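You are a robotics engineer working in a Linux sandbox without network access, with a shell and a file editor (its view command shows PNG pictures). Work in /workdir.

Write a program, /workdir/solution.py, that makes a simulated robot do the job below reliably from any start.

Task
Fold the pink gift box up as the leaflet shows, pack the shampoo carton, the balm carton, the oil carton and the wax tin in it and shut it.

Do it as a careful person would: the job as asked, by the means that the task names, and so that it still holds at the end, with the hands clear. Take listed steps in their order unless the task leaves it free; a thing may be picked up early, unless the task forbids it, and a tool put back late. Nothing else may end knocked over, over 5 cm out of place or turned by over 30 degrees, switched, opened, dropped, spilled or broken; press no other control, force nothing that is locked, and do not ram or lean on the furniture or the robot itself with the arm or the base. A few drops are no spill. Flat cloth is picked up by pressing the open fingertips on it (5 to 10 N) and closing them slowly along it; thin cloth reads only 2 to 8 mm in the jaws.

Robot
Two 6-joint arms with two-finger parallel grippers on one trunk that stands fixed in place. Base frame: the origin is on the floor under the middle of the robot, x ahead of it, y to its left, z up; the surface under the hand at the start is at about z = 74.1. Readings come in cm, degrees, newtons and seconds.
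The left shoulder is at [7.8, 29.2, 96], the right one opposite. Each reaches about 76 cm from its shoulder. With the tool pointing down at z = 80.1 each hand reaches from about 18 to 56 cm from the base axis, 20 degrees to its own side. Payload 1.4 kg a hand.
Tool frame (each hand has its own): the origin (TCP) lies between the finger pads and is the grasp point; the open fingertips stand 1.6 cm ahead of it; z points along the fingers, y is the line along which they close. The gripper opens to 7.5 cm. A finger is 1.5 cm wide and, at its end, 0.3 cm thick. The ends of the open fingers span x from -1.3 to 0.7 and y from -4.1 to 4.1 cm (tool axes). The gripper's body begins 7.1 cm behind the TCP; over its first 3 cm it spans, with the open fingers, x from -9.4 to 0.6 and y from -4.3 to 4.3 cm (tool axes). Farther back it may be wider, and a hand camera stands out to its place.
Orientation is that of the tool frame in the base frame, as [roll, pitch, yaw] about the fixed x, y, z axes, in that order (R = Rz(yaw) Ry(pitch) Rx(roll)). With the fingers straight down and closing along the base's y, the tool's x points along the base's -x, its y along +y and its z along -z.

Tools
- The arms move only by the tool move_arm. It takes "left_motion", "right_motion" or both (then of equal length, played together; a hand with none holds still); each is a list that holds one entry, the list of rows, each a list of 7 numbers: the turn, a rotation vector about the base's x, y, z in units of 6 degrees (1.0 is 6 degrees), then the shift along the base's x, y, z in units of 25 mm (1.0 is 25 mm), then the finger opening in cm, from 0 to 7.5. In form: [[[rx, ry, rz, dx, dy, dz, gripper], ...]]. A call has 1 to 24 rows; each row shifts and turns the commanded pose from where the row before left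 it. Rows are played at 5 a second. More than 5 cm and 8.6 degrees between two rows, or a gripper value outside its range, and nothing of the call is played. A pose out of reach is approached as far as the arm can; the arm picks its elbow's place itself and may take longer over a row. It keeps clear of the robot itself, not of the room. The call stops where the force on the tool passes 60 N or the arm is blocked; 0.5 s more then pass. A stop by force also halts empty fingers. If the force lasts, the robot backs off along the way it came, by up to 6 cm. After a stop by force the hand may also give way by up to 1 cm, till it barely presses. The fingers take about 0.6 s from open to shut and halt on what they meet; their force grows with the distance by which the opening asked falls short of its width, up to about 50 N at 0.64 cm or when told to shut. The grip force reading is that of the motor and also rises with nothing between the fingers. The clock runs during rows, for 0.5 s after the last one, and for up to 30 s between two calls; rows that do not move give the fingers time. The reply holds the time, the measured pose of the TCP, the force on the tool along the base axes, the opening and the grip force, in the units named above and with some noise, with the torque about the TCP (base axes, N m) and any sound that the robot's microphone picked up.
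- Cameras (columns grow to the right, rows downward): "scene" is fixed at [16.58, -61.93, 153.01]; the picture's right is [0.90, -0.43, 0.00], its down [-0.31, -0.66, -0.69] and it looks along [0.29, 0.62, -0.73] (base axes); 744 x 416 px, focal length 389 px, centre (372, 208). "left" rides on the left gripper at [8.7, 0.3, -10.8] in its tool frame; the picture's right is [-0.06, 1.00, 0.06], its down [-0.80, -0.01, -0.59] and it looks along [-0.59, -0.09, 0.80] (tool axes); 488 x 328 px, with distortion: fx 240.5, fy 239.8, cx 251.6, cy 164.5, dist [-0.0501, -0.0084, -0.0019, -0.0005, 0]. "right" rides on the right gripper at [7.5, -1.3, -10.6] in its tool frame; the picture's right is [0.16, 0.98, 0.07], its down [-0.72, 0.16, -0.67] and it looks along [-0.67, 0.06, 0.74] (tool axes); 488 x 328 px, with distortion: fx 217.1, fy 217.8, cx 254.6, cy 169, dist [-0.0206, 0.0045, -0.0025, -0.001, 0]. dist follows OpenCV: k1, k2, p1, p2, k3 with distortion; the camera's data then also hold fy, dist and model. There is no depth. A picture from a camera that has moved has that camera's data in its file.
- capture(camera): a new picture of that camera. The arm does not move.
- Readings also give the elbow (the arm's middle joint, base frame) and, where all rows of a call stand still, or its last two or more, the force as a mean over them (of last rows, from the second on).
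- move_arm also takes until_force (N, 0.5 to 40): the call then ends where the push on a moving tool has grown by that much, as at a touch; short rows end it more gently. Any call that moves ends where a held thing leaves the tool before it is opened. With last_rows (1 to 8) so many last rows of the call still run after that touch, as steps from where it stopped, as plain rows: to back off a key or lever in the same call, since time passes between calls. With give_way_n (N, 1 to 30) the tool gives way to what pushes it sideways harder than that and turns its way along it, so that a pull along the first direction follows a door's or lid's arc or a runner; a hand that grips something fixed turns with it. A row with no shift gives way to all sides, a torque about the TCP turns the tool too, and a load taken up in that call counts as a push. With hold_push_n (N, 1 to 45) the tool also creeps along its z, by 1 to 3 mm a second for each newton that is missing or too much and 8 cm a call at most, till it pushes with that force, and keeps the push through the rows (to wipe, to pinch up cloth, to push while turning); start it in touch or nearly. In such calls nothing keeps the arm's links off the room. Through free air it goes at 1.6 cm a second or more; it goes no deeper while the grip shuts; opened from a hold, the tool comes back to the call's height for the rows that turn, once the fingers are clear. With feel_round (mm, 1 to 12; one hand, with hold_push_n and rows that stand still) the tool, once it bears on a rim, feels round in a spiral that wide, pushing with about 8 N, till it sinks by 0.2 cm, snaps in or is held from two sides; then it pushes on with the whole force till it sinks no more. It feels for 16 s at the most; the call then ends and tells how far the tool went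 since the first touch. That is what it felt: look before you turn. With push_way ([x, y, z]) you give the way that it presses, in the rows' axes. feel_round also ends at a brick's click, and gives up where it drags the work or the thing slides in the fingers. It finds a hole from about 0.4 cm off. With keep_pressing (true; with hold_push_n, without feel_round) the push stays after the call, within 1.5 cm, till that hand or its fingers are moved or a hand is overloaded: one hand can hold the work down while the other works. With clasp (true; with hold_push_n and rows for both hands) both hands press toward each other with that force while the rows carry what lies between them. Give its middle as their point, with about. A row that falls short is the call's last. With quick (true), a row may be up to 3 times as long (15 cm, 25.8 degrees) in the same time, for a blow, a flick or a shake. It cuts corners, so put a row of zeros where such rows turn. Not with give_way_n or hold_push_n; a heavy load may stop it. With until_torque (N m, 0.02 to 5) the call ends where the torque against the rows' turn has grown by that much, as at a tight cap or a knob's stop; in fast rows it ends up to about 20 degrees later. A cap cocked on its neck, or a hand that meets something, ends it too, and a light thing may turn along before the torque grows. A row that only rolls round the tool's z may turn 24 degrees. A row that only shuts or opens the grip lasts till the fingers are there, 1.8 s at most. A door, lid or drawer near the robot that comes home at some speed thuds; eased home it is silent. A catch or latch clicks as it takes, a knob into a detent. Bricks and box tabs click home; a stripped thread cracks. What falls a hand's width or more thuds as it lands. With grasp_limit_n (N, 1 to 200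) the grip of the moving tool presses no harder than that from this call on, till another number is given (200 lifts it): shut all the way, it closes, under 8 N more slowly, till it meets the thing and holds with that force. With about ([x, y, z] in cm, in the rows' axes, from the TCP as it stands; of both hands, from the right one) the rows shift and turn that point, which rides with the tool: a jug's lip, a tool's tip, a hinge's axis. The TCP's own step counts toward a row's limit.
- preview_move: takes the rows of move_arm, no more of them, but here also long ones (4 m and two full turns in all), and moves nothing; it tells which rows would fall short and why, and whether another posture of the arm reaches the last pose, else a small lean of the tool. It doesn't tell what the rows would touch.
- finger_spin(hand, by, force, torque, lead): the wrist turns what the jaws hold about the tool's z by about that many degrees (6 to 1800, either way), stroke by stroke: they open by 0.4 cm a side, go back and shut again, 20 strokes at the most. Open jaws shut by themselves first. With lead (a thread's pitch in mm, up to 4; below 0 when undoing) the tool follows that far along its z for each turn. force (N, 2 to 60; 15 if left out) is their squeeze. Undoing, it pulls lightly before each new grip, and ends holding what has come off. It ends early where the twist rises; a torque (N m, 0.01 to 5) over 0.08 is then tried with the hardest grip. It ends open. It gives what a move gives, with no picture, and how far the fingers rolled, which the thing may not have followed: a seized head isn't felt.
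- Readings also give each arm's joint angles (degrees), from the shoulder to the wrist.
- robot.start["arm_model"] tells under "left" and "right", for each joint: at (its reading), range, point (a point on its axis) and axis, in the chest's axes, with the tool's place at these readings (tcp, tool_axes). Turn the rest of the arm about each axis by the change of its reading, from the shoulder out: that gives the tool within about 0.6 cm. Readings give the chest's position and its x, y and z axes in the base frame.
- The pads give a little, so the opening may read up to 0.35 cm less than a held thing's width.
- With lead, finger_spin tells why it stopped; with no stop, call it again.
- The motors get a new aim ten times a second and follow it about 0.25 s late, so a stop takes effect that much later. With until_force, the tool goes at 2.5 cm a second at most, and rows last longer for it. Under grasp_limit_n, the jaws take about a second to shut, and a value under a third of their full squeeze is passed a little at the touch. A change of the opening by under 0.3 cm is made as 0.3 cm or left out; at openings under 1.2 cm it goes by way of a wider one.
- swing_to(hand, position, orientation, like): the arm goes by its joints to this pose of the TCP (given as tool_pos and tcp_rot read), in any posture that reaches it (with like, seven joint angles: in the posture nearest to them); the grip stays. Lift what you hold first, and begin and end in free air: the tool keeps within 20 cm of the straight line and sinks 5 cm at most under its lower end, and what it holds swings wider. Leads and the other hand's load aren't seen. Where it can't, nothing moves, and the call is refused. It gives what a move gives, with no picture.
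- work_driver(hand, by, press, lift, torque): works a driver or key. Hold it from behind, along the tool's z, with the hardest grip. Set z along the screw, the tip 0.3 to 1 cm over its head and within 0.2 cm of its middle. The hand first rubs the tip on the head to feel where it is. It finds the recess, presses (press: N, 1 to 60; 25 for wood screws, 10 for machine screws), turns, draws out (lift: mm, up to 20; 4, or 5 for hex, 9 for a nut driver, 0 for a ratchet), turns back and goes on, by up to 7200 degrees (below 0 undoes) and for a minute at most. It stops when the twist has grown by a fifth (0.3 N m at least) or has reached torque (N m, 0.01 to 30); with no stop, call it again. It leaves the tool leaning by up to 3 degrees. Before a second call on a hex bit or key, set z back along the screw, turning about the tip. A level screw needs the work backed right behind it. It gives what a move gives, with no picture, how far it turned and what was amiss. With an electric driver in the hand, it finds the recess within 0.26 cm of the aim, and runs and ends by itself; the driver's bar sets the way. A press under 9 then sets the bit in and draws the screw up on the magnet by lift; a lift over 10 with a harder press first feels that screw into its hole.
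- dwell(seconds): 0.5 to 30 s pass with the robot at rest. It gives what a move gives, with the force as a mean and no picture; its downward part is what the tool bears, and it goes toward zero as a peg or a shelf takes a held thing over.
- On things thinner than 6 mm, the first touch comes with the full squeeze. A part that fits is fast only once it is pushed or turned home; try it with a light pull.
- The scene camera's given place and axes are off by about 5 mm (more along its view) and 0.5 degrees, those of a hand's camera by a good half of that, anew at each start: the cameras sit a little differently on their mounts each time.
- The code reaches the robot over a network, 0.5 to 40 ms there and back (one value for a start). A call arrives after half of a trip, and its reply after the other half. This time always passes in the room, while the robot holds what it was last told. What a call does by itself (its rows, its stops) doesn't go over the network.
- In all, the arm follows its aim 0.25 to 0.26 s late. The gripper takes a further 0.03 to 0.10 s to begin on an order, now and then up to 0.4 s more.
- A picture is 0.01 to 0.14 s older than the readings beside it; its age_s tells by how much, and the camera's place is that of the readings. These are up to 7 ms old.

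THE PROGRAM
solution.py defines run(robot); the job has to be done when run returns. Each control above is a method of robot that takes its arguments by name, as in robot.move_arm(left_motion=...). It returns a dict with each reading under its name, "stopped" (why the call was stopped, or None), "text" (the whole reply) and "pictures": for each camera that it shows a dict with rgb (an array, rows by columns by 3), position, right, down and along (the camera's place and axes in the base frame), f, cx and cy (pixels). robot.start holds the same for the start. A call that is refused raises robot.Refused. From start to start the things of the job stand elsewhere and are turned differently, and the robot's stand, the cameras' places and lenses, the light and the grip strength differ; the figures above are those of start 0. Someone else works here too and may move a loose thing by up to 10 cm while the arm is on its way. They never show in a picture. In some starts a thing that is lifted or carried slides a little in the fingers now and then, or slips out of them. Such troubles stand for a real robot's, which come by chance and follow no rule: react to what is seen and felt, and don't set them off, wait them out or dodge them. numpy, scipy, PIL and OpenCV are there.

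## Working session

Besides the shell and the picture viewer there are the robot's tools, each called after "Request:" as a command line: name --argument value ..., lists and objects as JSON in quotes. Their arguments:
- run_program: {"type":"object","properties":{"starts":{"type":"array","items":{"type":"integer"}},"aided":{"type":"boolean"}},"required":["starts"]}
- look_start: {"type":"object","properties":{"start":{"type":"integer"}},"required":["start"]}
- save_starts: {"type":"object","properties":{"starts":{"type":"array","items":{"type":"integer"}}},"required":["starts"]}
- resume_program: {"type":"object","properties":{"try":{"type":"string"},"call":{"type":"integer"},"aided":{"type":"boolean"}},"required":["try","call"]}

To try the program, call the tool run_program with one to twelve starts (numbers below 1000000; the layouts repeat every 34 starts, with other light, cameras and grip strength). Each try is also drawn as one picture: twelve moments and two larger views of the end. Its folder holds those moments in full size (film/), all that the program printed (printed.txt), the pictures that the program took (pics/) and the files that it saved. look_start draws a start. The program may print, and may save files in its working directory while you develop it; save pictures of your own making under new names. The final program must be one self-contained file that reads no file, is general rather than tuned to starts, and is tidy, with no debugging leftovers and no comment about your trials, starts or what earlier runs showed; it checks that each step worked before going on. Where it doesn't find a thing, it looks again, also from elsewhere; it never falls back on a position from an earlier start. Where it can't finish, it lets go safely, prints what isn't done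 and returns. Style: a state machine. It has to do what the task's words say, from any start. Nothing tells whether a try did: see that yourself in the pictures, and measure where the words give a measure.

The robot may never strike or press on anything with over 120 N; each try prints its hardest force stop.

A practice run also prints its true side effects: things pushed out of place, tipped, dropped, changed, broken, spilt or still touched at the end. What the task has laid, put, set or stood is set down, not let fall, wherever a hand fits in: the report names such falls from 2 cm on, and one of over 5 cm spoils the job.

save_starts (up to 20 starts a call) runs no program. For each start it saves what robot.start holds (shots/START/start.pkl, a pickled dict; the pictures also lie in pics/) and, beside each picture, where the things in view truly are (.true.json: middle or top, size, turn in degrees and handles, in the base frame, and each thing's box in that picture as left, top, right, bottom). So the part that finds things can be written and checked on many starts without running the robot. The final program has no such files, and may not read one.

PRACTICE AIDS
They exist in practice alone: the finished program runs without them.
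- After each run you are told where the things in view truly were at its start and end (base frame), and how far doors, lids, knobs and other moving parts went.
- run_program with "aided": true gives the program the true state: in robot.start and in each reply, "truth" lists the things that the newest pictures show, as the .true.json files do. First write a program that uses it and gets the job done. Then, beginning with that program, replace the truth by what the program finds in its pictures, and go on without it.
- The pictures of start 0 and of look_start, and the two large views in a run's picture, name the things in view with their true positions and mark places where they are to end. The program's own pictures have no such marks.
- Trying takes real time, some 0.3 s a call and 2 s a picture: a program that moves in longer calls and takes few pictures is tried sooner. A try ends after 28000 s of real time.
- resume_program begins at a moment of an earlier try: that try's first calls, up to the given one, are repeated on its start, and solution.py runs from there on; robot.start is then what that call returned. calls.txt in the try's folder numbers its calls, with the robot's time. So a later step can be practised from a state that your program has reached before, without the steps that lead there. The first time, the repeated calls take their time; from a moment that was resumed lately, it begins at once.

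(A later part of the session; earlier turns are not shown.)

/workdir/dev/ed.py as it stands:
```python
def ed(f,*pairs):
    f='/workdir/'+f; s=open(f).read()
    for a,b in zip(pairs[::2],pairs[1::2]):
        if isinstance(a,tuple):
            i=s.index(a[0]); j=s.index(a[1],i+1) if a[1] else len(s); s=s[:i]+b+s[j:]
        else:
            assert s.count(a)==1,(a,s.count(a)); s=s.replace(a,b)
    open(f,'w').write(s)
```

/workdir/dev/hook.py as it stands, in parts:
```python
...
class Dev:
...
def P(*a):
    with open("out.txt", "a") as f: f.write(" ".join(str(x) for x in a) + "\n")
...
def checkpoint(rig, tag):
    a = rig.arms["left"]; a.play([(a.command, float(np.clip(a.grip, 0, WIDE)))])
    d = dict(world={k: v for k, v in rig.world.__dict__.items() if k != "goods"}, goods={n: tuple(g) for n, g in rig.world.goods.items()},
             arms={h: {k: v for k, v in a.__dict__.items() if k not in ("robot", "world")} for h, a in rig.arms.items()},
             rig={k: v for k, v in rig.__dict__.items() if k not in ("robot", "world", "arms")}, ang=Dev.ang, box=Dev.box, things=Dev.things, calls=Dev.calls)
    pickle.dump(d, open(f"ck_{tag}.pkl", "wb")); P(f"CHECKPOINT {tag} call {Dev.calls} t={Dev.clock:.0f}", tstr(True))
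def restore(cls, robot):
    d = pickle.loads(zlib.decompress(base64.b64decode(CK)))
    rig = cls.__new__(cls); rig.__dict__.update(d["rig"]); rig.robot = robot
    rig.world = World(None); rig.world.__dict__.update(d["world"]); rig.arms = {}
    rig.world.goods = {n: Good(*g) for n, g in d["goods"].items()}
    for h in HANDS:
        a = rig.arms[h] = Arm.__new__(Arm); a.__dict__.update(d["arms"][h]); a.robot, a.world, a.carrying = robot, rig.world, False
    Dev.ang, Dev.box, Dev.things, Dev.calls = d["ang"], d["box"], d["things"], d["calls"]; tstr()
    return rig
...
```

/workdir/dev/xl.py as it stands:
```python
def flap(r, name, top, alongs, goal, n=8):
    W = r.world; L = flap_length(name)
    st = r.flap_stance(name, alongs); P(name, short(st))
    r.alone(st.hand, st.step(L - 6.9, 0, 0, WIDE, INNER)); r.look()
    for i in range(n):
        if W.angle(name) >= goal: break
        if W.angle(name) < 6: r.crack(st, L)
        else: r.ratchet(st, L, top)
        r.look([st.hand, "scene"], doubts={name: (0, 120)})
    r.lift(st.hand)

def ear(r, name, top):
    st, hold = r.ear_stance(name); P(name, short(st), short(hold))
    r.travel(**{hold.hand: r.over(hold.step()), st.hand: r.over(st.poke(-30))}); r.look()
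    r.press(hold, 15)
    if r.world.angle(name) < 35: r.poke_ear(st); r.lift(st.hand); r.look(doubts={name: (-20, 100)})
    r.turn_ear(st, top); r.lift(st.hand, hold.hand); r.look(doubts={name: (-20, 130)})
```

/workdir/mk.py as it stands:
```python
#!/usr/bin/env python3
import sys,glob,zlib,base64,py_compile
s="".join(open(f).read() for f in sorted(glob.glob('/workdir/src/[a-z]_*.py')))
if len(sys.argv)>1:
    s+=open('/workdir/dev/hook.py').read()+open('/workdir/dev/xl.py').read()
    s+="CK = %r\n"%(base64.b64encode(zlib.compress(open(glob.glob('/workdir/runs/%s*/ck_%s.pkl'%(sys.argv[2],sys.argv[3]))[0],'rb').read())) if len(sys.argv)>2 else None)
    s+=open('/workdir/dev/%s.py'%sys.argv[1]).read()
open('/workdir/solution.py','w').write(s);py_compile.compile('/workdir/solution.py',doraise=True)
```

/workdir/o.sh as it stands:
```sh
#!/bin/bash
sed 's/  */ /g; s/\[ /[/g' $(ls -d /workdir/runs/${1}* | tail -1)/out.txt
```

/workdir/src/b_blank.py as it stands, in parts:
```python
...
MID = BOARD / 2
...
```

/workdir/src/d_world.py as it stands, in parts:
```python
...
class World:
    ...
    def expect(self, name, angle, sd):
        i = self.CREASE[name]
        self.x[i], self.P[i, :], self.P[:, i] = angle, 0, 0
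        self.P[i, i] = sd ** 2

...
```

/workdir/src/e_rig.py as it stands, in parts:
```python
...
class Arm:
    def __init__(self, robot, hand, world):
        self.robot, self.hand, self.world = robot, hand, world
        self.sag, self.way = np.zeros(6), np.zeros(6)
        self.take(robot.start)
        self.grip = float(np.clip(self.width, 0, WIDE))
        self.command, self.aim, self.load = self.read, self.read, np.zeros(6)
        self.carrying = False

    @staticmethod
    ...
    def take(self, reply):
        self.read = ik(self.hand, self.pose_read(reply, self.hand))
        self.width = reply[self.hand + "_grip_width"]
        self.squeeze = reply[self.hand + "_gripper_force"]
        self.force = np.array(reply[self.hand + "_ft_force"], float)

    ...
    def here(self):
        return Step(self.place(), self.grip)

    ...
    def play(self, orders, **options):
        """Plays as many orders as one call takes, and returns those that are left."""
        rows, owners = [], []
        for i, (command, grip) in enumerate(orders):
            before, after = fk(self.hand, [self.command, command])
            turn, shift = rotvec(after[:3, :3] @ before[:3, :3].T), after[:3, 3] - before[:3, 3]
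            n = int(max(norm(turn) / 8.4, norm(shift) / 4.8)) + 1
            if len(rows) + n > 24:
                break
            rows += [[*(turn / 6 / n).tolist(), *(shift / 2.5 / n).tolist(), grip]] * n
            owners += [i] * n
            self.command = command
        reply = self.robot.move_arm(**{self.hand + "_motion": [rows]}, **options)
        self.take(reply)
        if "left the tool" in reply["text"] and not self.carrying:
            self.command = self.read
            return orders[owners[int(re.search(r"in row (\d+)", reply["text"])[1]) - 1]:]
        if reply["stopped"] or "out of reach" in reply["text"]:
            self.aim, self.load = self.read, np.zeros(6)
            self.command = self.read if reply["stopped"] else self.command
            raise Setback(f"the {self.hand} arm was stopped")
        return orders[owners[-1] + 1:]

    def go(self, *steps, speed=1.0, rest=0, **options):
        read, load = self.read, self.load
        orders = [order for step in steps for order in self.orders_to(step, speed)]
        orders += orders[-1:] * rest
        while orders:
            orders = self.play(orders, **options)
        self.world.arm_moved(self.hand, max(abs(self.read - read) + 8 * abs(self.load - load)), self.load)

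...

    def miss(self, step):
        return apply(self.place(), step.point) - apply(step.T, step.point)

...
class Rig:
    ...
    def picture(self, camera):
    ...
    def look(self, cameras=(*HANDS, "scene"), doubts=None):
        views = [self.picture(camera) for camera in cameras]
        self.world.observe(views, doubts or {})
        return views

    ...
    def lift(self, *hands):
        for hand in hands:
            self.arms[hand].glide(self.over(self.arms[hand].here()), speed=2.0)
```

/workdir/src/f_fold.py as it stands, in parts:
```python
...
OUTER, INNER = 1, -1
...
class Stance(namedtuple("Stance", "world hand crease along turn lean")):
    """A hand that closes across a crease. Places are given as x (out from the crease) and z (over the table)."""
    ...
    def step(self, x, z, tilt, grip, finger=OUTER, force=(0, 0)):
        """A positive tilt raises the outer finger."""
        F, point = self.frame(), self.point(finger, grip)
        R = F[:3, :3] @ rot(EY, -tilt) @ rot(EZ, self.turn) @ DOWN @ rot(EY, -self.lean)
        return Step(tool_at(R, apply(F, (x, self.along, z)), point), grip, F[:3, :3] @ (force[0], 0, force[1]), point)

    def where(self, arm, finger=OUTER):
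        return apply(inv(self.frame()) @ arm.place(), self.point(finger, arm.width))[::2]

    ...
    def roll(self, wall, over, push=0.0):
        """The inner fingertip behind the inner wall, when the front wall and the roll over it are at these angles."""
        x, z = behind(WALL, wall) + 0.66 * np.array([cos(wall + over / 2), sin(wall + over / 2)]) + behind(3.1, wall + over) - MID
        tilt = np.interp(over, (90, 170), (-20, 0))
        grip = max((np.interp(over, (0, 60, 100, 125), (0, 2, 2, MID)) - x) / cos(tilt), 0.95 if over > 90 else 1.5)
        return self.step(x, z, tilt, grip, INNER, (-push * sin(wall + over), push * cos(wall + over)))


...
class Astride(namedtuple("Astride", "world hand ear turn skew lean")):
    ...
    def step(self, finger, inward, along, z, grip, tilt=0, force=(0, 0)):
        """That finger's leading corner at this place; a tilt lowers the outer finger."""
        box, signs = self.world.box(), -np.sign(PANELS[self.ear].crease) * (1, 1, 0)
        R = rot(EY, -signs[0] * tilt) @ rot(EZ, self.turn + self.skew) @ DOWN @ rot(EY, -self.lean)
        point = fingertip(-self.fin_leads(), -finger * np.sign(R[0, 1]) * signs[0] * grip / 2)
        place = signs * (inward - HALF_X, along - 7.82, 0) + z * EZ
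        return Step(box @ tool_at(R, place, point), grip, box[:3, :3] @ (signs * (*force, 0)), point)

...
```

Request:
resume_program --try "033_start14" --call 496 --aided true

```text
start 14: the program ran to its end; ended at 691 s after 25 calls; force stops 0; side effects: the hand isn't clear of care box; picture: runs/034_start14/film.png
truly, at the start (base frame, cm): pink gift box middle [39.6, -3.4, 74.2], turned -9.0 degrees; shampoo carton middle [37.3, -35.5, 75.2], turned -90.0 degrees; pink gift box inside top [39.6, -3.3, 74.4], turned -9.0 degrees; balm carton middle [54.0, 34.3, 75.1], turned 18.0 degrees; oil carton middle [52.1, -31.5, 75.1], turned -6.0 degrees; wax tin middle [44.3, 46.0, 75.2], turned -179.0 degrees; pink gift box left lid wing middle [32.6, 18.8, 74.2], turned to 0.0 degrees (shut 90.0, open 0.0); pink gift box lid middle [42.9, 16.8, 74.2], turned to 0.0 degrees (shut 90.0, open 0.0); pink gift box left back ear middle [29.9, 8.8, 74.2], turned to 0.0 degrees (shut 90.0, open 0.0); pink gift box lid flap middle [44.4, 26.3, 74.2], turned to 0.0 degrees (shut 90.0, open 0.0); pink gift box back wall middle [41.3, 7.0, 74.2], turned to -0.0 degrees (shut 90.0, open 0.0); pink gift box left front ear middle [26.5, -12.2, 74.2], turned to -0.0 degrees (shut 90.0, open 0.0); pink gift box wall top middle [37.5, -16.5, 74.2], turned to -0.0 degrees (shut 90.0, open 0.0); pink gift box right lid wing middle [53.3, 15.5, 74.2], turned to 0.0 degrees (shut 90.0, open 0.0); pink gift box front wall middle [37.9, -13.8, 74.2], turned to -0.0 degrees (shut 90.0, open 0.0); pink gift box inner wall middle [37.0, -19.1, 74.2], turned to 0.0 degrees (shut 90.0, open 0.0)
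truly, at the end (base frame, cm): pink gift box middle [37.3, -3.8, 74.2], turned -11.0 degrees; shampoo carton middle [37.3, -35.5, 75.2], turned -90.0 degrees; pink gift box inside top [37.3, -3.7, 74.4], turned -11.0 degrees; balm carton middle [54.0, 34.3, 75.1], turned 18.0 degrees; oil carton middle [52.1, -31.5, 75.1], turned -6.0 degrees; wax tin middle [44.3, 46.0, 75.2], turned -179.0 degrees; pink gift box left back ear middle [32.3, 4.9, 76.6], turned to 92.4 degrees (shut 90.0, open 0.0); pink gift box inner wall middle [35.6, -12.7, 79.8], turned to 55.5 degrees (shut 90.0, open 0.0); pink gift box back wall middle [39.3, 6.5, 74.2], turned to -0.0 degrees (shut 90.0, open 0.0); pink gift box left side middle [28.3, -2.1, 76.6], turned to 89.2 degrees (shut 90.0, open 0.0); pink gift box wall top middle [35.2, -14.7, 78.3], turned to 42.9 degrees (shut 90.0, open 0.0); pink gift box front wall middle [35.5, -13.3, 76.1], turned to 51.5 degrees (shut 90.0, open 0.0); pink gift box right front ear middle [42.0, -12.8, 76.6], turned to 88.7 degrees (shut 90.0, open 0.0); pink gift box right back ear middle [45.2, 2.5, 76.6], turned to 92.8 degrees (shut 90.0, open 0.0); pink gift box left front ear middle [29.7, -10.4, 76.6], turned to 89.2 degrees (shut 90.0, open 0.0); pink gift box right side middle [46.3, -5.6, 76.6], turned to 89.0 degrees (shut 90.0, open 0.0)
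truly, parts that move: pink gift box left lid wing turns from 90 (shut) to 0 (open) degrees: 0 at the start, 0 to 0 on the way, 0 at the end; pink gift box lid turns from 90 (shut) to 0 (open) degrees: 0 at the start, 0 to 0 on the way, 0 at the end; pink gift box left back ear turns from 90 (shut) to 0 (open) degrees: 0 at the start, 0 to 92.4 on the way, 92.4 at the end; pink gift box lid flap turns from 90 (shut) to 0 (open) degrees: 0 at the start, 0 to 0 on the way, 0 at the end; pink gift box back wall turns from 90 (shut) to 0 (open) degrees: -0 at the start, -0.1 to -0 on the way, -0 at the end; pink gift box left front ear turns from 90 (shut) to 0 (open) degrees: -0 at the start, -0 to 94 on the way, 89.2 at the end; pink gift box wall top turns from 90 (shut) to 0 (open) degrees: -0 at the start, -0 to 79.3 on the way, 42.9 at the end; pink gift box right lid wing turns from 90 (shut) to 0 (open) degrees: 0 at the start, 0 to 0 on the way, 0 at the end
```

```bash
cd /workdir && ./o.sh | cut -c1-150
```

```text
 r [0. -15.5 9.1] m [0. -0. -0.1] F [1 0 1] g1.5/0 
 r [-0.1 -15.5 5.6] m [-0.1 0. -0.1] F [0 -1 -1] g1.5/0 
 r [-0.3 -9.8 8.3] m [-0.3 -0.8 -0.3] F [3 3 -1] g1.5/0 rim=30 front=60 inner=15
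 r [-0.2 -4.5 7.2] m [-0.2 0.4 0.6] F [0 1 -4] g5.6/0 rim=43 front=88 inner=23
 r [0. -4.8 5.1] m [0. -0.2 -0.4] F [-2 -2 -5] g6.0/2 rim=79 front=76 inner=25
 r [-0.1 -4.7 5. ] m [-0.1 -0.1 0.1] F [1 -1 -6] g6.0/1 
 r [-0. -4.6 4.9] m [-0. 0. 0.5] F [1 -2 -7] g5.0/2 fe-=94 front=78 fe+=94
 r [-0.1 -5. 4.5] m [-0.1 -0.2 0.7] F [1 -1 -9] g4.0/5 inner=32 s-=89 s+=90
 r [-0.1 -5.6 4.1] m [-0.1 -0.5 0.9] F [0 -2 -12] g3.5/10 fe-=89 rim=59 inner=64 fe+=89
CHECKPOINT rolled call 506 t=674 be-=92 fe-=89 rim=59 front=77 inner=64 s-=89 be+=93 s+=90 fe+=89 box=37.3,-3.9,-11,t0
 r [-0.2 -5.6 4.1] m [-0.2 -0.2 1.3] F [2 4 -6] g3.1/9 fe-=94 rim=55 front=82 inner=68
 r [-0.2 -6. 3.9] m [-0.2 -0.1 1.5] F [2 3 -6] g2.6/7 fe-=91 rim=57 front=84 inner=74
 >> stopped in row 3 (right hand): the held thing left the tool; the commanded pose is now the measured one
 r [-0.1 -6.4 3.4] m [-0.1 -0.1 1.3] F [1 1 -8] g1.9/1 fe-=89 rim=76 front=87 inner=72
 r [-0.1 -6.8 3.4] m [-0.1 -0. 1.5] F [1 0 -7] g1.6/8 inner=84
 r [-0.1 -7.2 3.2] m [-0.1 0.2 1.4] F [3 2 -9] g1.2/20 rim=74 front=90 inner=95
 r [-0.1 -7.2 3.2] m [-0.1 0.2 1.4] F [1 1 -11] g1.2/19 
 r [-0.1 -7.1 3.2] m [-0.1 0.2 1.4] F [2 1 -10] g1.1/26 rim=72 inner=98
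 r [-0.1 -7.1 3.2] m [-0.1 0.2 1.4] F [0 1 -10] g1.1/36 
 r [0. -6. 2.8] m [0. -0.2 0.4] F [0 0 -2] g2.6/0 rim=65 front=86 inner=82
 r [0.1 -5. 3.7] m [0.1 -0.2 -0. ] F [-3 -1 1] g4.0/0 rim=56 front=79 inner=69
 r [0.2 -7.3 9.2] m [0.1 -0.4 -0.3] F [2 1 1] g4.0/0 rim=43 front=52 inner=56
 look#0 c521 lrs sup 0.43 [-0.8 -1.6 0.2 -2. ] fe-:94/89 rim:21/43 front:28/52 inner:11/56 fe+:93/89
END call 521 t=691 be-=92 fe-=89 rim=43 front=52 inner=56 s-=89 be+=93 s+=89 fe+=89 box=37.3,-3.8,-11,t0
```

```bash
cd /workdir && cat > dev/x1.py <<'E'
def main(robot):
    r = restore(Folder, robot); Dev.verbose = 2; W = r.world
    st = Stance(r.world, "right", "front", 0, 90, 4); arm = r.arms["right"]
    arm.go(*[st.roll(90, a) for a in (140, 150, 160)], speed=0.3, rest=1, grasp_limit_n=20)
    arm.go(st.step(MID, 3, 0, 1.0), speed=0.3, rest=2)
    arm.go(st.step(0.6, 2.6, 0, 2.8), speed=0.3, rest=1)
    arm.go(st.step(0.6, 1.0, 0, 2.8), speed=0.3, rest=1)
    checkpoint(r, "deep")
    for f in (5, 10, 20, 30):
        arm.go(st.step(MID, 1.0, 0, 1.0)._replace(grip=0), speed=0.3, rest=3, grasp_limit_n=f)
    r.picture("right"); r.picture("left")
    arm.go(st.step(0.6, 1.0, 0, 3.8), speed=0.3, rest=1)
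    if Dev.ang["front"] < 87 or Dev.ang["inner"] + Dev.ang["rim"] < 170:
        for t in (6, 12, 18):
            arm.go(st.step(-0.8, 0.8, t, 1.0, INNER)._replace(grip=0), speed=0.3, rest=3, grasp_limit_n=25)
        arm.go(st.step(0.6, 1.0, 0, 3.8), speed=0.3, rest=1)
    r.lift("right"); r.look()
E
./mk.py x1 034 rolled
```

```text
(no output)
```

Request:
resume_program --try "034_start14" --call 506 --aided true

```text
start 14: the program ran to its end; ended at 702 s after 20 calls; force stops 0; side effects: care box is still touched; care box front is still touched; care box inner is still touched; picture: runs/035_start14/film.png
truly, at the start (base frame, cm): pink gift box middle [39.6, -3.4, 74.2], turned -9.0 degrees; shampoo carton middle [37.3, -35.5, 75.2], turned -90.0 degrees; pink gift box inside top [39.6, -3.3, 74.4], turned -9.0 degrees; balm carton middle [54.0, 34.3, 75.1], turned 18.0 degrees; oil carton middle [52.1, -31.5, 75.1], turned -6.0 degrees; wax tin middle [44.3, 46.0, 75.2], turned -179.0 degrees; pink gift box left lid wing middle [32.6, 18.8, 74.2], turned to 0.0 degrees (shut 90.0, open 0.0); pink gift box lid middle [42.9, 16.8, 74.2], turned to 0.0 degrees (shut 90.0, open 0.0); pink gift box left back ear middle [29.9, 8.8, 74.2], turned to 0.0 degrees (shut 90.0, open 0.0); pink gift box lid flap middle [44.4, 26.3, 74.2], turned to 0.0 degrees (shut 90.0, open 0.0); pink gift box back wall middle [41.3, 7.0, 74.2], turned to -0.0 degrees (shut 90.0, open 0.0); pink gift box left front ear middle [26.5, -12.2, 74.2], turned to -0.0 degrees (shut 90.0, open 0.0); pink gift box wall top middle [37.5, -16.5, 74.2], turned to -0.0 degrees (shut 90.0, open 0.0); pink gift box right lid wing middle [53.3, 15.5, 74.2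], turned to 0.0 degrees (shut 90.0, open 0.0); pink gift box front wall middle [37.9, -13.8, 74.2], turned to -0.0 degrees (shut 90.0, open 0.0); pink gift box inner wall middle [37.0, -19.1, 74.2], turned to 0.0 degrees (shut 90.0, open 0.0)
truly, at the end (base frame, cm): pink gift box middle [37.1, -3.8, 76.5], turned -11.0 degrees; shampoo carton middle [37.3, -35.5, 75.2], turned -90.0 degrees; pink gift box inside top [37.1, -3.6, 76.6], turned -11.0 degrees; balm carton middle [54.0, 34.3, 75.1], turned 18.0 degrees; oil carton middle [52.1, -31.5, 75.1], turned -6.0 degrees; wax tin middle [44.3, 46.0, 75.2], turned -179.0 degrees; pink gift box inner wall middle [35.6, -9.4, 82.1], turned to 100.6 degrees (shut 90.0, open 0.0); pink gift box front wall middle [35.2, -11.6, 80.6], turned to 78.3 degrees (shut 90.0, open 0.0); pink gift box wall top middle [35.1, -11.3, 83.2], turned to 26.4 degrees (shut 90.0, open 0.0); pink gift box left back ear middle [32.2, 5.4, 76.8], turned to 92.3 degrees (shut 90.0, open 0.0); pink gift box right front ear middle [41.5, -12.1, 80.9], turned to 88.8 degrees (shut 90.0, open 0.0); pink gift box left front ear middle [29.3, -9.6, 80.1], turned to 88.8 degrees (shut 90.0, open 0.0); pink gift box back wall middle [39.2, 6.3, 74.8], turned to 12.1 degrees (shut 90.0, open 0.0); pink gift box left side middle [28.0, -1.5, 78.2], turned to 89.4 degrees (shut 90.0, open 0.0); pink gift box right back ear middle [45.0, 2.8, 77.7], turned to 92.6 degrees (shut 90.0, open 0.0); pink gift box right side middle [46.0, -5.1, 79.5], turned to 89.4 degrees (shut 90.0, open 0.0)
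truly, parts that move: pink gift box left lid wing turns from 90 (shut) to 0 (open) degrees: 0 at the start, 0 to 0 on the way, 0 at the end; pink gift box lid turns from 90 (shut) to 0 (open) degrees: 0 at the start, 0 to 0 on the way, 0 at the end; pink gift box left back ear turns from 90 (shut) to 0 (open) degrees: 0 at the start, 0 to 92.4 on the way, 92.3 at the end; pink gift box lid flap turns from 90 (shut) to 0 (open) degrees: 0 at the start, 0 to 0 on the way, 0 at the end; pink gift box back wall turns from 90 (shut) to 0 (open) degrees: -0 at the start, -0 to 12.1 on the way, 12.1 at the end; pink gift box left front ear turns from 90 (shut) to 0 (open) degrees: -0 at the start, -0 to 94 on the way, 88.8 at the end; pink gift box wall top turns from 90 (shut) to 0 (open) degrees: -0 at the start, -0 to 79.3 on the way, 26.4 at the end; pink gift box right lid wing turns from 90 (shut) to 0 (open) degrees: 0 at the start, 0 to 0 on the way, 0 at the end
```

```bash
cd /workdir && ./o.sh | cut -c1-150
```

```text
 r [-0.2 -6.4 3.8] m [-0.2 -0.1 1.7] F [3 3 -8] g2.2/6 rim=62 front=85 inner=78
 r [-0.2 -8. 3.7] m [-0.2 0.3 0.7] F [2 1 -4] g1.3/15 front=88 inner=100
 r [-0.1 -8.6 3.5] m [-0.1 0.1 0.9] F [0 2 -4] g2.9/0 rim=64 front=84 inner=74
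 r [0.1 -8.2 1.9] m [0.1 0.5 0.9] F [1 0 -3] g2.9/0 front=87 inner=87
CHECKPOINT deep call 511 t=683 be-=92 fe-=89 rim=64 front=87 inner=87 s-=89 be+=93 s+=89 fe+=89 box=37.3,-3.9,-11,t0
 r [0.2 -8.1 1.8] m [0.2 0.2 0.8] F [1 0 -4] g1.2/7 rim=70 front=90 inner=105
 r [0.2 -8.1 1.8] m [0.2 0.2 0.8] F [0 1 -5] g1.2/8 
 r [0.2 -8.2 1.8] m [0.2 0.1 0.8] F [1 0 -2] g0.9/35 inner=111
 r [0.2 -8.2 1.8] m [0.2 0.1 0.8] F [0 1 -3] g0.9/35 
 r [0.2 -8.3 1.5] m [0.2 0.4 0.5] F [1 0 -1] g3.8/0 rim=58 front=85 inner=82
 r [0.3 -6.3 1.3] m [0.3 1.1 0.5] F [1 -2 0] g3.0/22 rim=22 front=88 inner=126
 r [0.2 -6.7 1.1] m [0.2 0.7 0.3] F [1 0 0] g2.9/23 rim=18 front=90 inner=135
 r [0.1 -7. 1. ] m [0.1 0.4 0.2] F [1 1 0] g2.9/23 rim=28 inner=132
 r [0.3 -8.6 1.3] m [0.3 0.2 0.3] F [-1 -1 1] g3.9/6 front=83 inner=106
 r [-0.5 -6.2 5.6] m [-0.8 0.5 -3.9] F [2 -4 18] g4.1/17 back=12 rim=26 front=78 inner=101 box=37.1,-3.8,-11,t13
 look#0 c526 lrs sup 0.23 [-0.6 -1.6 0.2 -2.1] back:0/12 fe-:94/89 rim:21/26 front:28/78 inner:11/101 fe+:93/89
END call 526 t=702 be-=92 back=12 fe-=89 rim=26 front=78 inner=101 s-=89 be+=93 s+=89 fe+=89 box=37.1,-3.8,-11,t13
```

```bash
cd /workdir && cat > dev/x1.py <<'E'
def main(robot):
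    r = restore(Folder, robot); Dev.verbose = 2; W = r.world
    st = Stance(r.world, "right", "front", 0, 90, 4); arm = r.arms["right"]
    for f in (12, 25):
        arm.go(st.step(0.6, 2.8, 0, 2.8), speed=0.3, rest=1)
        arm.go(st.step(MID, 2.8, 0, 1.0)._replace(grip=0), speed=0.3, rest=3, grasp_limit_n=f)
        for F in (10, 20, 30, 40):
            arm.go(st.step(MID, 2.0, 0, 1.0, force=(0, -F))._replace(grip=0), speed=0.3, rest=1)
            if st.where(arm)[1] < 0.7: break
        arm.go(st.step(0.6, 1.0, 0, 3.8), speed=0.3, rest=1)
        if Dev.ang["front"] > 87 and Dev.ang["inner"] + Dev.ang["rim"] > 170: break
    r.lift("right"); r.look()
E
./mk.py x1 035 deep
```

```text
(no output)
```

Request:
resume_program --try "035_start14" --call 511 --aided true

```text
start 14: the program ran to its end; ended at 692 s after 7 calls; force stops 1, the hardest at 89 N; side effects: care box is still touched; care box inner is still touched; picture: runs/036_start14/film.png
truly, at the start (base frame, cm): pink gift box middle [39.6, -3.4, 74.2], turned -9.0 degrees; shampoo carton middle [37.3, -35.5, 75.2], turned -90.0 degrees; pink gift box inside top [39.6, -3.3, 74.4], turned -9.0 degrees; balm carton middle [54.0, 34.3, 75.1], turned 18.0 degrees; oil carton middle [52.1, -31.5, 75.1], turned -6.0 degrees; wax tin middle [44.3, 46.0, 75.2], turned -179.0 degrees; pink gift box left lid wing middle [32.6, 18.8, 74.2], turned to 0.0 degrees (shut 90.0, open 0.0); pink gift box lid middle [42.9, 16.8, 74.2], turned to 0.0 degrees (shut 90.0, open 0.0); pink gift box left back ear middle [29.9, 8.8, 74.2], turned to 0.0 degrees (shut 90.0, open 0.0); pink gift box lid flap middle [44.4, 26.3, 74.2], turned to 0.0 degrees (shut 90.0, open 0.0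); pink gift box back wall middle [41.3, 7.0, 74.2], turned to -0.0 degrees (shut 90.0, open 0.0); pink gift box left front ear middle [26.5, -12.2, 74.2], turned to -0.0 degrees (shut 90.0, open 0.0); pink gift box wall top middle [37.5, -16.5, 74.2], turned to -0.0 degrees (shut 90.0, open 0.0); pink gift box right lid wing middle [53.3, 15.5, 74.2], turned to 0.0 degrees (shut 90.0, open 0.0); pink gift box front wall middle [37.9, -13.8, 74.2], turned to -0.0 degrees (shut 90.0, open 0.0); pink gift box inner wall middle [37.0, -19.1, 74.2], turned to 0.0 degrees (shut 90.0, open 0.0)
truly, at the end (base frame, cm): pink gift box middle [37.3, -3.9, 74.2], turned -11.0 degrees; shampoo carton middle [37.3, -35.5, 75.2], turned -90.0 degrees; pink gift box inside top [37.3, -3.7, 74.4], turned -11.0 degrees; balm carton middle [54.0, 34.3, 75.1], turned 18.0 degrees; oil carton middle [52.1, -31.5, 75.1], turned -6.0 degrees; wax tin middle [44.3, 46.0, 75.2], turned -179.0 degrees; pink gift box front wall middle [35.8, -11.9, 76.6], turned to 89.6 degrees (shut 90.0, open 0.0); pink gift box inner wall middle [35.9, -11.2, 76.7], turned to 100.6 degrees (shut 90.0, open 0.0); pink gift box wall top middle [35.9, -11.6, 79.0], turned to 79.5 degrees (shut 90.0, open 0.0); pink gift box left back ear middle [32.3, 4.9, 76.6], turned to 92.4 degrees (shut 90.0, open 0.0); pink gift box right front ear middle [42.0, -12.7, 76.6], turned to 89.6 degrees (shut 90.0, open 0.0); pink gift box left front ear middle [29.7, -10.4, 76.6], turned to 89.6 degrees (shut 90.0, open 0.0); pink gift box back wall middle [39.3, 6.5, 74.2], turned to 0.0 degrees (shut 90.0, open 0.0); pink gift box left side middle [28.3, -2.2, 76.6], turned to 89.2 degrees (shut 90.0, open 0.0); pink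 gift box right back ear middle [45.2, 2.5, 76.6], turned to 92.8 degrees (shut 90.0, open 0.0); pink gift box right side middle [46.3, -5.6, 76.6], turned to 89.2 degrees (shut 90.0, open 0.0)
truly, parts that move: pink gift box left lid wing turns from 90 (shut) to 0 (open) degrees: 0 at the start, 0 to 0 on the way, 0 at the end; pink gift box lid turns from 90 (shut) to 0 (open) degrees: 0 at the start, 0 to 0 on the way, 0 at the end; pink gift box left back ear turns from 90 (shut) to 0 (open) degrees: 0 at the start, 0 to 92.4 on the way, 92.4 at the end; pink gift box lid flap turns from 90 (shut) to 0 (open) degrees: 0 at the start, 0 to 0 on the way, 0 at the end; pink gift box back wall turns from 90 (shut) to 0 (open) degrees: -0 at the start, -0 to -0 on the way, 0 at the end; pink gift box left front ear turns from 90 (shut) to 0 (open) degrees: -0 at the start, -0 to 89.6 on the way, 89.6 at the end; pink gift box wall top turns from 90 (shut) to 0 (open) degrees: -0 at the start, -0 to 80.4 on the way, 79.5 at the end; pink gift box right lid wing turns from 90 (shut) to 0 (open) degrees: 0 at the start, 0 to 0 on the way, 0 at the end
```

```bash
cd /workdir && ./o.sh | cut -c1-150
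```

```text
 r [0. -8.3 2.2] m [0. 0.5 -0.6] F [0 -3 5] g2.8/2 inner=85
 r [0.2 -8.3 2.1] m [0.2 0. -0.7] F [1 0 6] g0.9/16 rim=69 front=90 inner=111
 r [0.2 -8.2 2.1] m [0.2 0.1 0.1] F [1 0 -9] g0.9/16 
 r [0.2 -8.1 2.1] m [0.2 0.2 0.1] F [0 1 -19] g0.9/16 
 r [0.2 -8.1 1.9] m [0.2 0.2 -0.1] F [0 0 -26] g0.9/16 
 >> heard: click, click
 r [-0.1 -8.3 1.3] m [-0.1 -0. -0.7] F [2 -1 -32] g0.9/12 rim=80 inner=100
 >> stops so far: 1, the hardest at 89 N
 >> stopped in row 3 (right hand): the force on the tool passed its limit at 89 N (the readings are from after the stop); the commanded pose is now th
 r [-0.2 -10.1 0.2] m [-0.2 -1.4 -0.8] F [2 0 -1] g1.9/0 
Traceback (most recent call last):
 File "solution.py", line 1215, in run
 try: main(Spy(robot))
 ~~~~^^^^^^^^^^^^
 File "solution.py", line 1259, in main
 arm.go(st.step(0.6, 1.0, 0, 3.8), speed=0.3, rest=1)
 ~~~~~~^^^^^^^^^^^^^^^^^^^^^^^^^^^^^^^^^^^^^^^^^^^^^^
 File "solution.py", line 1170, in go
 try: _go(self, *steps, **kw)
 ~~~^^^^^^^^^^^^^^^^^^^^
 File "solution.py", line 685, in go
 orders = self.play(orders, **options)
 File "solution.py", line 677, in play
 raise Setback(f"the {self.hand} arm was stopped")
<run_path>.Setback: the right arm was stopped

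END call 518 t=692 be-=92 fe-=90 rim=80 front=90 inner=101 s-=89 be+=93 s+=89 fe+=90 box=37.3,-3.9,-11,t0
```

```bash
cd /workdir && python3 - <<'E'
exec(open('dev/ed.py').read())
ed('src/e_rig.py', '''        self.take(reply)
        if "left''', '''        self.take(reply)
        self.clicks += reply["text"].count("click")
        if "left''', "        self.carrying = False\n", "        self.carrying, self.clicks = False, 0\n",
'''    def miss(self, step):''', '''    def relax(self):
        """Stops pushing, where the hand is."""
        self.go(self.here(), speed=0.6)

    def miss(self, step):''')
ed('dev/hook.py', "a.robot, a.world, a.carrying = robot, rig.world, False", "a.robot, a.world, a.carrying, a.clicks = robot, rig.world, False, 0")
open('src/f_fold.py','a').write('''
    def lock_front(self, stance, squeeze):
        """Pinches the rolled wall shut and strokes it downward; tells whether both tabs clicked into their slots."""
        arm = self.arms[stance.hand]
        clicks = arm.clicks
        arm.go(stance.step(0.8, 1.8, 0, 2.8), speed=0.4, rest=1)
        arm.go(stance.step(MID, 2.2, 0, 1.0)._replace(grip=0), speed=0.3, rest=3, grasp_limit_n=squeeze)
        for push in (18, 26, 34, 42):
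            if arm.clicks < clicks + 2 and stance.where(arm)[1] > 0.7:
                arm.go(stance.step(MID, 1.8, 0, 1.0, force=(0, -push))._replace(grip=0), speed=0.2, rest=1)
        arm.relax()
        arm.go(stance.step(1.6, 1.8, 0, 4.0), speed=0.5, grasp_limit_n=200)
        return arm.clicks >= clicks + 2
''')
E
cat > dev/x1.py <<'E'
def main(robot):
    r = restore(Folder, robot); Dev.verbose = 2; W = r.world
    st = Stance(r.world, "right", "front", 0, 90, 4); arm = r.arms["right"]
    P(r.lock_front(st, 12))
    for n, a in (("front", 90), ("rim", 80), ("inner", 100)): W.expect(n, a, 1)
    Dev.verbose = 1
    r.lift("right", "left"); r.look(); checkpoint(r, "locked")
    flap(r, "wing-", 175, (0, 2, -2), 88)
    checkpoint(r, "w1")
E
./mk.py x1 035 deep
```

```text
(no output)
```

Request:
resume_program --try "035_start14" --call 511 --aided true

```text
start 14: the program ran to its end; ended at 855 s after 128 calls; force stops 0; side effects: none; picture: runs/037_start14/film.png
truly, at the start (base frame, cm): pink gift box middle [39.6, -3.4, 74.2], turned -9.0 degrees; shampoo carton middle [37.3, -35.5, 75.2], turned -90.0 degrees; pink gift box inside top [39.6, -3.3, 74.4], turned -9.0 degrees; balm carton middle [54.0, 34.3, 75.1], turned 18.0 degrees; oil carton middle [52.1, -31.5, 75.1], turned -6.0 degrees; wax tin middle [44.3, 46.0, 75.2], turned -179.0 degrees; pink gift box left lid wing middle [32.6, 18.8, 74.2], turned to 0.0 degrees (shut 90.0, open 0.0); pink gift box lid middle [42.9, 16.8, 74.2], turned to 0.0 degrees (shut 90.0, open 0.0); pink gift box left back ear middle [29.9, 8.8, 74.2], turned to 0.0 degrees (shut 90.0, open 0.0); pink gift box lid flap middle [44.4, 26.3, 74.2], turned to 0.0 degrees (shut 90.0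, open 0.0); pink gift box back wall middle [41.3, 7.0, 74.2], turned to -0.0 degrees (shut 90.0, open 0.0); pink gift box left front ear middle [26.5, -12.2, 74.2], turned to -0.0 degrees (shut 90.0, open 0.0); pink gift box wall top middle [37.5, -16.5, 74.2], turned to -0.0 degrees (shut 90.0, open 0.0); pink gift box right lid wing middle [53.3, 15.5, 74.2], turned to 0.0 degrees (shut 90.0, open 0.0); pink gift box front wall middle [37.9, -13.8, 74.2], turned to -0.0 degrees (shut 90.0, open 0.0); pink gift box inner wall middle [37.0, -19.1, 74.2], turned to 0.0 degrees (shut 90.0, open 0.0)
truly, at the end (base frame, cm): pink gift box middle [34.4, -2.9, 74.2], turned -10.0 degrees; shampoo carton middle [37.3, -35.5, 75.2], turned -90.0 degrees; pink gift box inside top [34.5, -2.7, 74.4], turned -10.0 degrees; balm carton middle [54.0, 34.3, 75.1], turned 18.0 degrees; oil carton middle [52.1, -31.5, 75.1], turned -6.0 degrees; wax tin middle [44.3, 46.0, 75.2], turned -179.0 degrees; pink gift box left lid wing middle [27.7, 19.5, 74.2], turned to 0.2 degrees (shut 90.0, open 0.0); pink gift box lid middle [38.0, 17.4, 74.2], turned to 0.0 degrees (shut 90.0, open 0.0); pink gift box lid flap middle [39.7, 26.8, 74.2], turned to 0.1 degrees (shut 90.0, open 0.0); pink gift box left back ear middle [29.3, 5.9, 76.6], turned to 92.3 degrees (shut 90.0, open 0.0); pink gift box back wall middle [36.3, 7.5, 74.2], turned to -0.0 degrees (shut 90.0, open 0.0); pink gift box right lid wing middle [48.4, 15.8, 74.2], turned to 0.2 degrees (shut 90.0, open 0.0); pink gift box right back ear middle [42.2, 3.6, 76.6], turned to 92.6 degrees (shut 90.0, open 0.0); pink gift box left side middle [25.4, -1.3, 76.6], turned to 88.7 degrees (shut 90.0, open 0.0); pink gift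 box wall top middle [33.1, -10.6, 79.0], turned to 78.8 degrees (shut 90.0, open 0.0); pink gift box front wall middle [33.0, -10.9, 76.6], turned to 89.5 degrees (shut 90.0, open 0.0)
truly, parts that move: pink gift box left lid wing turns from 90 (shut) to 0 (open) degrees: 0 at the start, 0 to 6.8 on the way, 0.2 at the end; pink gift box lid turns from 90 (shut) to 0 (open) degrees: 0 at the start, 0 to 0 on the way, 0 at the end; pink gift box left back ear turns from 90 (shut) to 0 (open) degrees: 0 at the start, 0 to 92.4 on the way, 92.3 at the end; pink gift box lid flap turns from 90 (shut) to 0 (open) degrees: 0 at the start, 0 to 0.1 on the way, 0.1 at the end; pink gift box back wall turns from 90 (shut) to 0 (open) degrees: -0 at the start, -0 to -0 on the way, -0 at the end; pink gift box left front ear turns from 90 (shut) to 0 (open) degrees: -0 at the start, -0 to 89.6 on the way, 89.6 at the end; pink gift box wall top turns from 90 (shut) to 0 (open) degrees: -0 at the start, -0 to 80 on the way, 78.8 at the end; pink gift box right lid wing turns from 90 (shut) to 0 (open) degrees: 0 at the start, 0 to 0.2 on the way, 0.2 at the end
```

```bash
cd /workdir && ./o.sh | cut -c1-150
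```

```text
 r [0.2 -8.4 1.9] m [0.2 0.6 0.1] F [0 -1 -1] g2.8/0 
 r [0.2 -8.2 1.9] m [0.2 0.1 -0.3] F [0 -2 1] g0.9/14 rim=69 front=90 inner=111
 r [0.3 -8.2 1.9] m [0.3 0.2 0.1] F [-2 -2 -17] g0.9/14 
 r [0.2 -8.1 1.8] m [0.2 0.2 0. ] F [1 0 -24] g0.9/14 
 r [-0. -8.3 1.4] m [-0. -0. -0.4] F [1 0 -28] g0.9/15 
 r [-0.1 -8.3 1.2] m [-0.1 -0. -0.6] F [2 -2 -35] g0.9/15 rim=80 inner=101
 r [0.2 -7.7 1.8] m [0.3 0.1 0.6] F [2 1 -2] g0.9/16 
 r [0.3 -9.5 2.2] m [0.3 0.2 0.4] F [0 0 0] g4.0/0 
False
 l [-2.8 4. 8. ] m [0.1 -0. 0.3] F [-1 -1 0] g6.0/0 box=35.9,-3.1,-12,t0
 look#0 c524 lrs sup 0.32 [0.6 -2.4 0.2 -1.1] fe-:94/90 be+:96/93 fe+:93/89
CHECKPOINT locked call 525 t=698 be-=92 fe-=90 rim=79 front=90 inner=100 s-=89 be+=93 s+=89 fe+=89 box=35.9,-3.1,-12,t0
wing- ('left', 'wing-', -2, -90, -12)
 look#1 c531 lrs sup 0.33 [0.6 -2.3 0.3 -1. ] fe-:94/90 be+:97/93 fe+:93/89
 look#2 c533 l sup 0.63 [0.6 -2.3 0.4 -1. ] fe-:94/90 be+:97/93 fe+:93/89
 l [-6.8 24.4 -0.1] m [-1.2 0.6 -0.4] F [2 -1 -27] g6.6/9 w-=7
 l [-6.6 24.4 0.4] m [0.7 0.6 0.1] F [2 -1 -28] g6.0/0 w-=0
 look#3 c544 ls sup 0.86 [-0.7 -1.5 0.4 -2.2] w-:0/0 fe-:94/90 be+:97/93 fe+:93/89
 look#4 c546 l sup 0.90 [-0.6 -1.6 0.3 -2.2] fe-:94/90 be+:97/93 s+:92/89 fe+:93/89
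 l [-6.5 24.1 -0.1] m [-0.9 0.3 -0.4] F [1 1 -26] g6.1/13 w-=6
 l [-6.5 24.1 0.4] m [0.6 0.3 0.1] F [1 -1 -28] g5.7/0 w-=0
 look#5 c558 ls sup 0.81 [-0.8 -1.6 0.3 -2.1] w-:-1/0 fe-:94/90 be+:97/93 fe+:93/89
 look#6 c560 l sup 0.92 [-0.8 -1.6 0.3 -2.1] fe-:94/90 be+:97/93 fe+:93/89
 l [-6.5 23.9 0.1] m [-0.9 0.1 -0.2] F [-3 -2 -26] g6.3/7 box=35.5,-3.0,-11,t0
 l [-6.5 23.9 -0.1] m [-0.9 0.1 -0.4] F [0 2 -25] g6.0/9 w-=6
 l [-6.8 24. 0.4] m [0.5 0.2 0.1] F [3 0 -28] g5.6/0 w-=0
 look#7 c572 ls sup 0.80 [-0.8 -1.5 0.3 -2.7] w-:-1/0 fe-:94/90 be+:97/93 fe+:93/89
 look#8 c574 l sup 0.92 [-0.8 -1.5 0.2 -2.7] fe-:94/90 be+:97/93 fe+:93/89
 l [-6.7 24.1 -0.1] m [-1.1 0.3 -0.4] F [1 -3 -26] g6.0/0 box=35.2,-3.0,-11,t0
 look#9 c584 ls sup 0.92 [-0.8 -1.5 0.2 -2.5] w-:-1/0 fe-:94/90 be+:97/93 fe+:93/89
 look#10 c586 l sup 0.92 [-0.8 -1.5 0.2 -2.5] fe-:94/90 be+:97/93 fe+:93/89
 l [-6.3 24. -0. ] m [-0.7 0.2 -0.3] F [1 1 -25] g6.2/9 w-=6
 l [-6.4 24.1 0.4] m [0.5 0.3 0.1] F [1 -1 -28] g5.7/0 w-=0
 look#11 c598 ls sup 0.92 [-0.8 -1.5 0.2 -2.1] w-:-1/0 fe-:94/90 be+:97/93 fe+:93/89
 look#12 c600 l sup 0.94 [-0.8 -1.6 0.2 -2.1] fe-:94/90 be+:97/93 fe+:93/89
 l [-6.3 24.2 0.1] m [-0.7 0.4 -0.2] F [-4 -1 -25] g6.2/5 box=34.9,-2.9,-11,t0
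 l [-6.4 24. -0.1] m [-0.8 0.2 -0.4] F [1 0 -25] g6.0/7 w-=6
 l [-6.5 24.1 0.4] m [0.6 0.3 0.1] F [0 -1 -28] g5.6/0 w-=0
 look#13 c611 ls sup 0.94 [-0.8 -1.5 0.2 -1.9] w-:-1/0 fe-:94/90 be+:97/93 fe+:93/89
 look#14 c613 l sup 0.93 [-0.7 -1.6 0.1 -1.9] fe-:94/90 be+:97/93 fe+:93/89
 l [-6.4 24. -0.1] m [-0.8 0.2 -0.4] F [1 -1 -27] g6.3/12 w-=6
 l [-6.3 24.1 0.4] m [0.7 0.3 0.1] F [1 0 -28] g5.8/0 w-=0
 l [-6.7 23.6 2.4] m [0.3 -0.2 -0.1] F [0 1 0] g7.4/0 box=34.6,-2.9,-10,t0
 look#15 c623 ls sup 0.97 [-0.7 -1.5 0.1 -2.7] w-:-1/0 fe-:94/90 be+:97/93 fe+:93/89
 look#16 c625 l sup 0.92 [-0.7 -1.5 0.1 -2.7] fe-:94/90 be+:97/93 fe+:93/89
 l [-6.5 24. -0. ] m [-0.9 0.2 -0.3] F [1 2 -26] g6.0/10 w-=7
 l [-6.6 24. 0.4] m [0.6 0.2 0.1] F [2 -1 -26] g5.5/0 w-=0
 look#17 c637 ls sup 0.94 [-0.7 -1.5 0.1 -2.3] w-:-1/0 fe-:94/90 be+:97/93 fe+:93/89
CHECKPOINT w1 call 639 t=855 be-=92 fe-=90 rim=79 front=90 inner=100 s-=89 be+=93 s+=89 fe+=89 box=34.4,-2.9,-10,t0
END call 639 t=855 be-=92 fe-=90 rim=79 front=90 inner=100 s-=89 be+=93 s+=89 fe+=89 box=34.4,-2.9,-10,t0
```

```bash
cd /workdir && grep -n "def crack" -A 22 runs/028_start14/solution.py | cut -c1-170; grep -n "s-=\|s+=" runs/028_start14/out.txt | cut -c1-120 | head -40
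```

```text
973:    def crack(self, stance, length, span=6.9, tilt=22, press=28):
974-        """Pinches a flat flap between its edge and a finger pressed on the card, and tilts till its crease gives."""
975-        arm, level, gape = self.arms[stance.hand], -2.2 - BOARD / span / RAD, span + 0.6
976-        arm.glide(stance.step(length - span, 2.5, level, gape, INNER))
977-        self.look([stance.hand])
978-        arm.settle(stance.step(length - span, 1.1, level, gape, INNER))
979-        arm.go(stance.pinch(length - span, level, gape, 0), stance.pinch(length - span, level, gape, press))
980-        arm.go(stance.pinch(length - span, level, span, press, 0.9), rest=2, grasp_limit_n=0.38 * press)
981-        x, width = stance.where(arm, INNER)[0], arm.width
982-        arm.go(stance.pinch(x, 1, width, press, 0.7))
983-        arm.go(stance.pinch(x, 1, width, press, 1.1), rest=3, grasp_limit_n=0.55 * press)
984-        arm.go(stance.pinch(x, 11, width - 0.1, press, 1.0), speed=0.1)
985-        arm.go(stance.pinch(x, tilt, width - 0.4, press, 1.0), speed=0.5)
986-        arm.go(stance.pinch(x, tilt, WIDE, press), grasp_limit_n=200)
987-        self.let_go(stance, x, tilt)
988-
989-    def let_go(self, stance, x, tilt):
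990-        self.arms[stance.hand].glide(stance.pinch(x, tilt, WIDE, 0), stance.step(x + 0.3, 2.5, tilt / 2, WIDE, INNER), speed=1.5)
991-        self.world.loosen_box(0.5, 2)
992-
993-    def ratchet(self, stance, length, top, press=24):
994-        """Takes a flap whose edge is off the table as far over as one pinch can."""
995-        arm, start = self.arms[stance.hand], self.world.angle(stance.crease)
3:  r [5.4 0.2 0.8] m [0.4 0.2 0.2] F [  3  -1 -23] g2.9 be+=-33 s+=149 fe+=-32
4:  r [3.6 0.2 0.1] m [-0.   0.2 -0.2] F [ -1  -2 -20] g5.8 be+=-15 s+=104 fe+=-15
5:  r [3.8 0.2 0.1] m [ 0.2  0.2 -0.2] F [  1   0 -22] g7.4 s+=86
7:  r [5.2 0.1 0.9] m [0.2 0.1 0.2] F [  2  -1 -22] g2.9 be+=-38 s+=151 fe+=-37
8:  r [3.4 0.2 0.1] m [-0.2  0.2 -0.1] F [  0  -1 -20] g5.8 be+=-23 s+=108 fe+=-23
9:  r [3.5 0.2 0.1] m [-0.1  0.2 -0.1] F [  0  -1 -22] g7.4 s+=88
12:  r [-4.6  3.1  0.2] m [-0.   0.1 -0.1] F [ -1   0 -24] g6.3 s-=72
13:  r [-4.4  3.   0.1] m [ 0.1  0.  -0.2] F [  1   0 -26] g4.7 s-=98
14:  r [-4.2  2.9  0.6] m [ 0.4 -0.1  0.3] F [  3   1 -24] g4.6 s-=108
15:  r [-6.6  2.9  1.1] m [-0.8 -0.1  0.5] F [  0  -1 -23] g2.4 be-=-17 s-=144
16:  r [-4.2  2.9  0.5] m [ 0.4 -0.1  0.2] F [ -2  -2 -24] g4.8 be-=-4 s-=105
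17:  r [-5.1  3.1  0.3] m [-0.5  0.1  0. ] F [ -1  -2 -23] g7.4 s-=78
20:  r [-5.7  2.8  1.2] m [-0.7 -0.2  0.5] F [  0   2 -24] g2.9 be-=-28 fe-=-28 s-=149
21:  r [-3.   2.9  0.5] m [ 0.7 -0.1  0.2] F [ -2  -1 -23] g5.8 be-=-13 fe-=-13 s-=104 box=39.2,-3.3,-10,t0
22:  r [-3.9  2.9  0.3] m [-0.3 -0.1  0. ] F [ -1  -1 -23] g7.4 s-=84
25:  r [-5.5  3.1  1.1] m [-0.5  0.1  0.4] F [ -2   0 -21] g3.0 be-=-35 fe-=-34 s-=150 box=39.2,-3.3,-10,t0
26:  r [-2.9  3.1  0.5] m [0.7 0.1 0.2] F [  1   0 -23] g5.8 be-=-18 fe-=-18 s-=105
27:  r [-3.9  3.2  0.3] m [-0.3  0.2  0. ] F [ -1  -2 -23] g7.4 s-=87
29:  r [-5.3  3.   0.8] m [-0.3 -0.   0.1] F [  0   2 -22] g2.8 be-=-72 fe-=-72 s-=160
30:  r [-2.8  3.   0.5] m [ 0.8 -0.   0.3] F [ -2  -2 -24] g5.8 be-=-35 fe-=-35 s-=106
31:  r [-3.8  3.1  0.3] m [-0.2  0.1 -0. ] F [ -1  -1 -23] g7.4 s-=91
33:CHECKPOINT s2 call 252 t=306 be-=-35 fe-=-35 s-=91 be+=-23 s+=88 fe+=-23 box=39.2,-3.3,-10,t0
35:  r [-12.4 -11.6   2. ] m [-0.3 -0.2  0. ] F [ 0  0 -1] g0.3 fe-=-22 s-=81
38:  r [ -9.3 -10.6   2.4] m [-1.1 -3.2  0.4] F [ 3  5 -6] g1.1 back=0 fe-=20 rim=1 front=-2 inner=1 s-=100 box=39.2,-3.
39:  r [ -8.1 -10.4   2.3] m [-1.8  1.1  0.3] F [ 3 -3 -2] g4.5 back=2 rim=2 front=-7 s-=111 box=39.2,-3.3,-10,t2
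40:  r [-10.  -10.    7.9] m [0.3 0.5 0.5] F [1 0 0] g4.5 back=0 fe-=4 rim=1 front=-1 s-=91 box=39.2,-3.3,-10,t0
44:  r [ 8.9 -9.5  2.6] m [ 2.  -1.2  0.6] F [ 0  3 -1] g3.9 s+=104 fe+=5
45:  r [ 9.3 -7.4  2.4] m [1.1 0.  0.4] F [ 0  2 -1] g1.1 s+=101 fe+=4
46:  r [ 8.5 -9.5  2.7] m [2.2 2.1 0.7] F [-3 -3  0] g4.5 rim=0 front=-1 s+=114
47:  r [10.9 -9.3  7.4] m [0.2 0.1 0. ] F [-3 -1  2] g4.5 s+=89
51:  l [-12.2  11.7   2.1] m [-0.2  0.2  0.1] F [ 2  0 -1] g0.2 be-=-23 s-=80
53:  l [-8.3 12.2  2.6] m [-1.5  3.9  0.6] F [ 3 -7 -7] g3.9 lid=3 be-=26 back=-4 front=1 s-=102 box=39.1,-3.3,-10,t1
54:  l [-9.3 10.4  2.5] m [-1.1  2.9  0.5] F [ 0 -5 -4] g1.0 lid=1 be-=19 back=-2 front=0 s-=100 box=39.1,-3.3,-10,t0
55:  l [-8.3 10.3  2.3] m [-2.  -1.3  0.3] F [ 4  4 -5] g4.5 lid=5 back=-6 rim=1 s-=110 box=39.1,-3.3,-10,t1
56:  l [-10.1  10.1   7.6] m [ 0.4 -0.2  0.2] F [0 0 0] g4.5 lid=0 be-=5 back=-1 rim=0 s-=91 box=39.1,-3.3,-10,t0
60:  r [ -0.2 -16.2   0.1] m [-0.2 -0.2 -0.2] F [  0   0 -11] g6.0 back=0 inner=0 s+=88
63:  l [7.7 7.8 2.7] m [0.9 0.2 0.7] F [-3  1  0] g3.8 be+=119 s+=79
64:  l [8.5 7.7 2.5] m [0.3 1.  0.5] F [ 1 -2 -2] g1.0 be+=153 s+=87
65:  l [ 6.  11.   1.9] m [-0.3  0.1 -0.1] F [-4  2  2] g4.5 be+=77 s+=88
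67:CHECKPOINT ears call 334 t=415 be-=5 fe-=4 s-=91 be+=77 s+=88 fe+=4 box=39.1,-3.3,-10,t0
```

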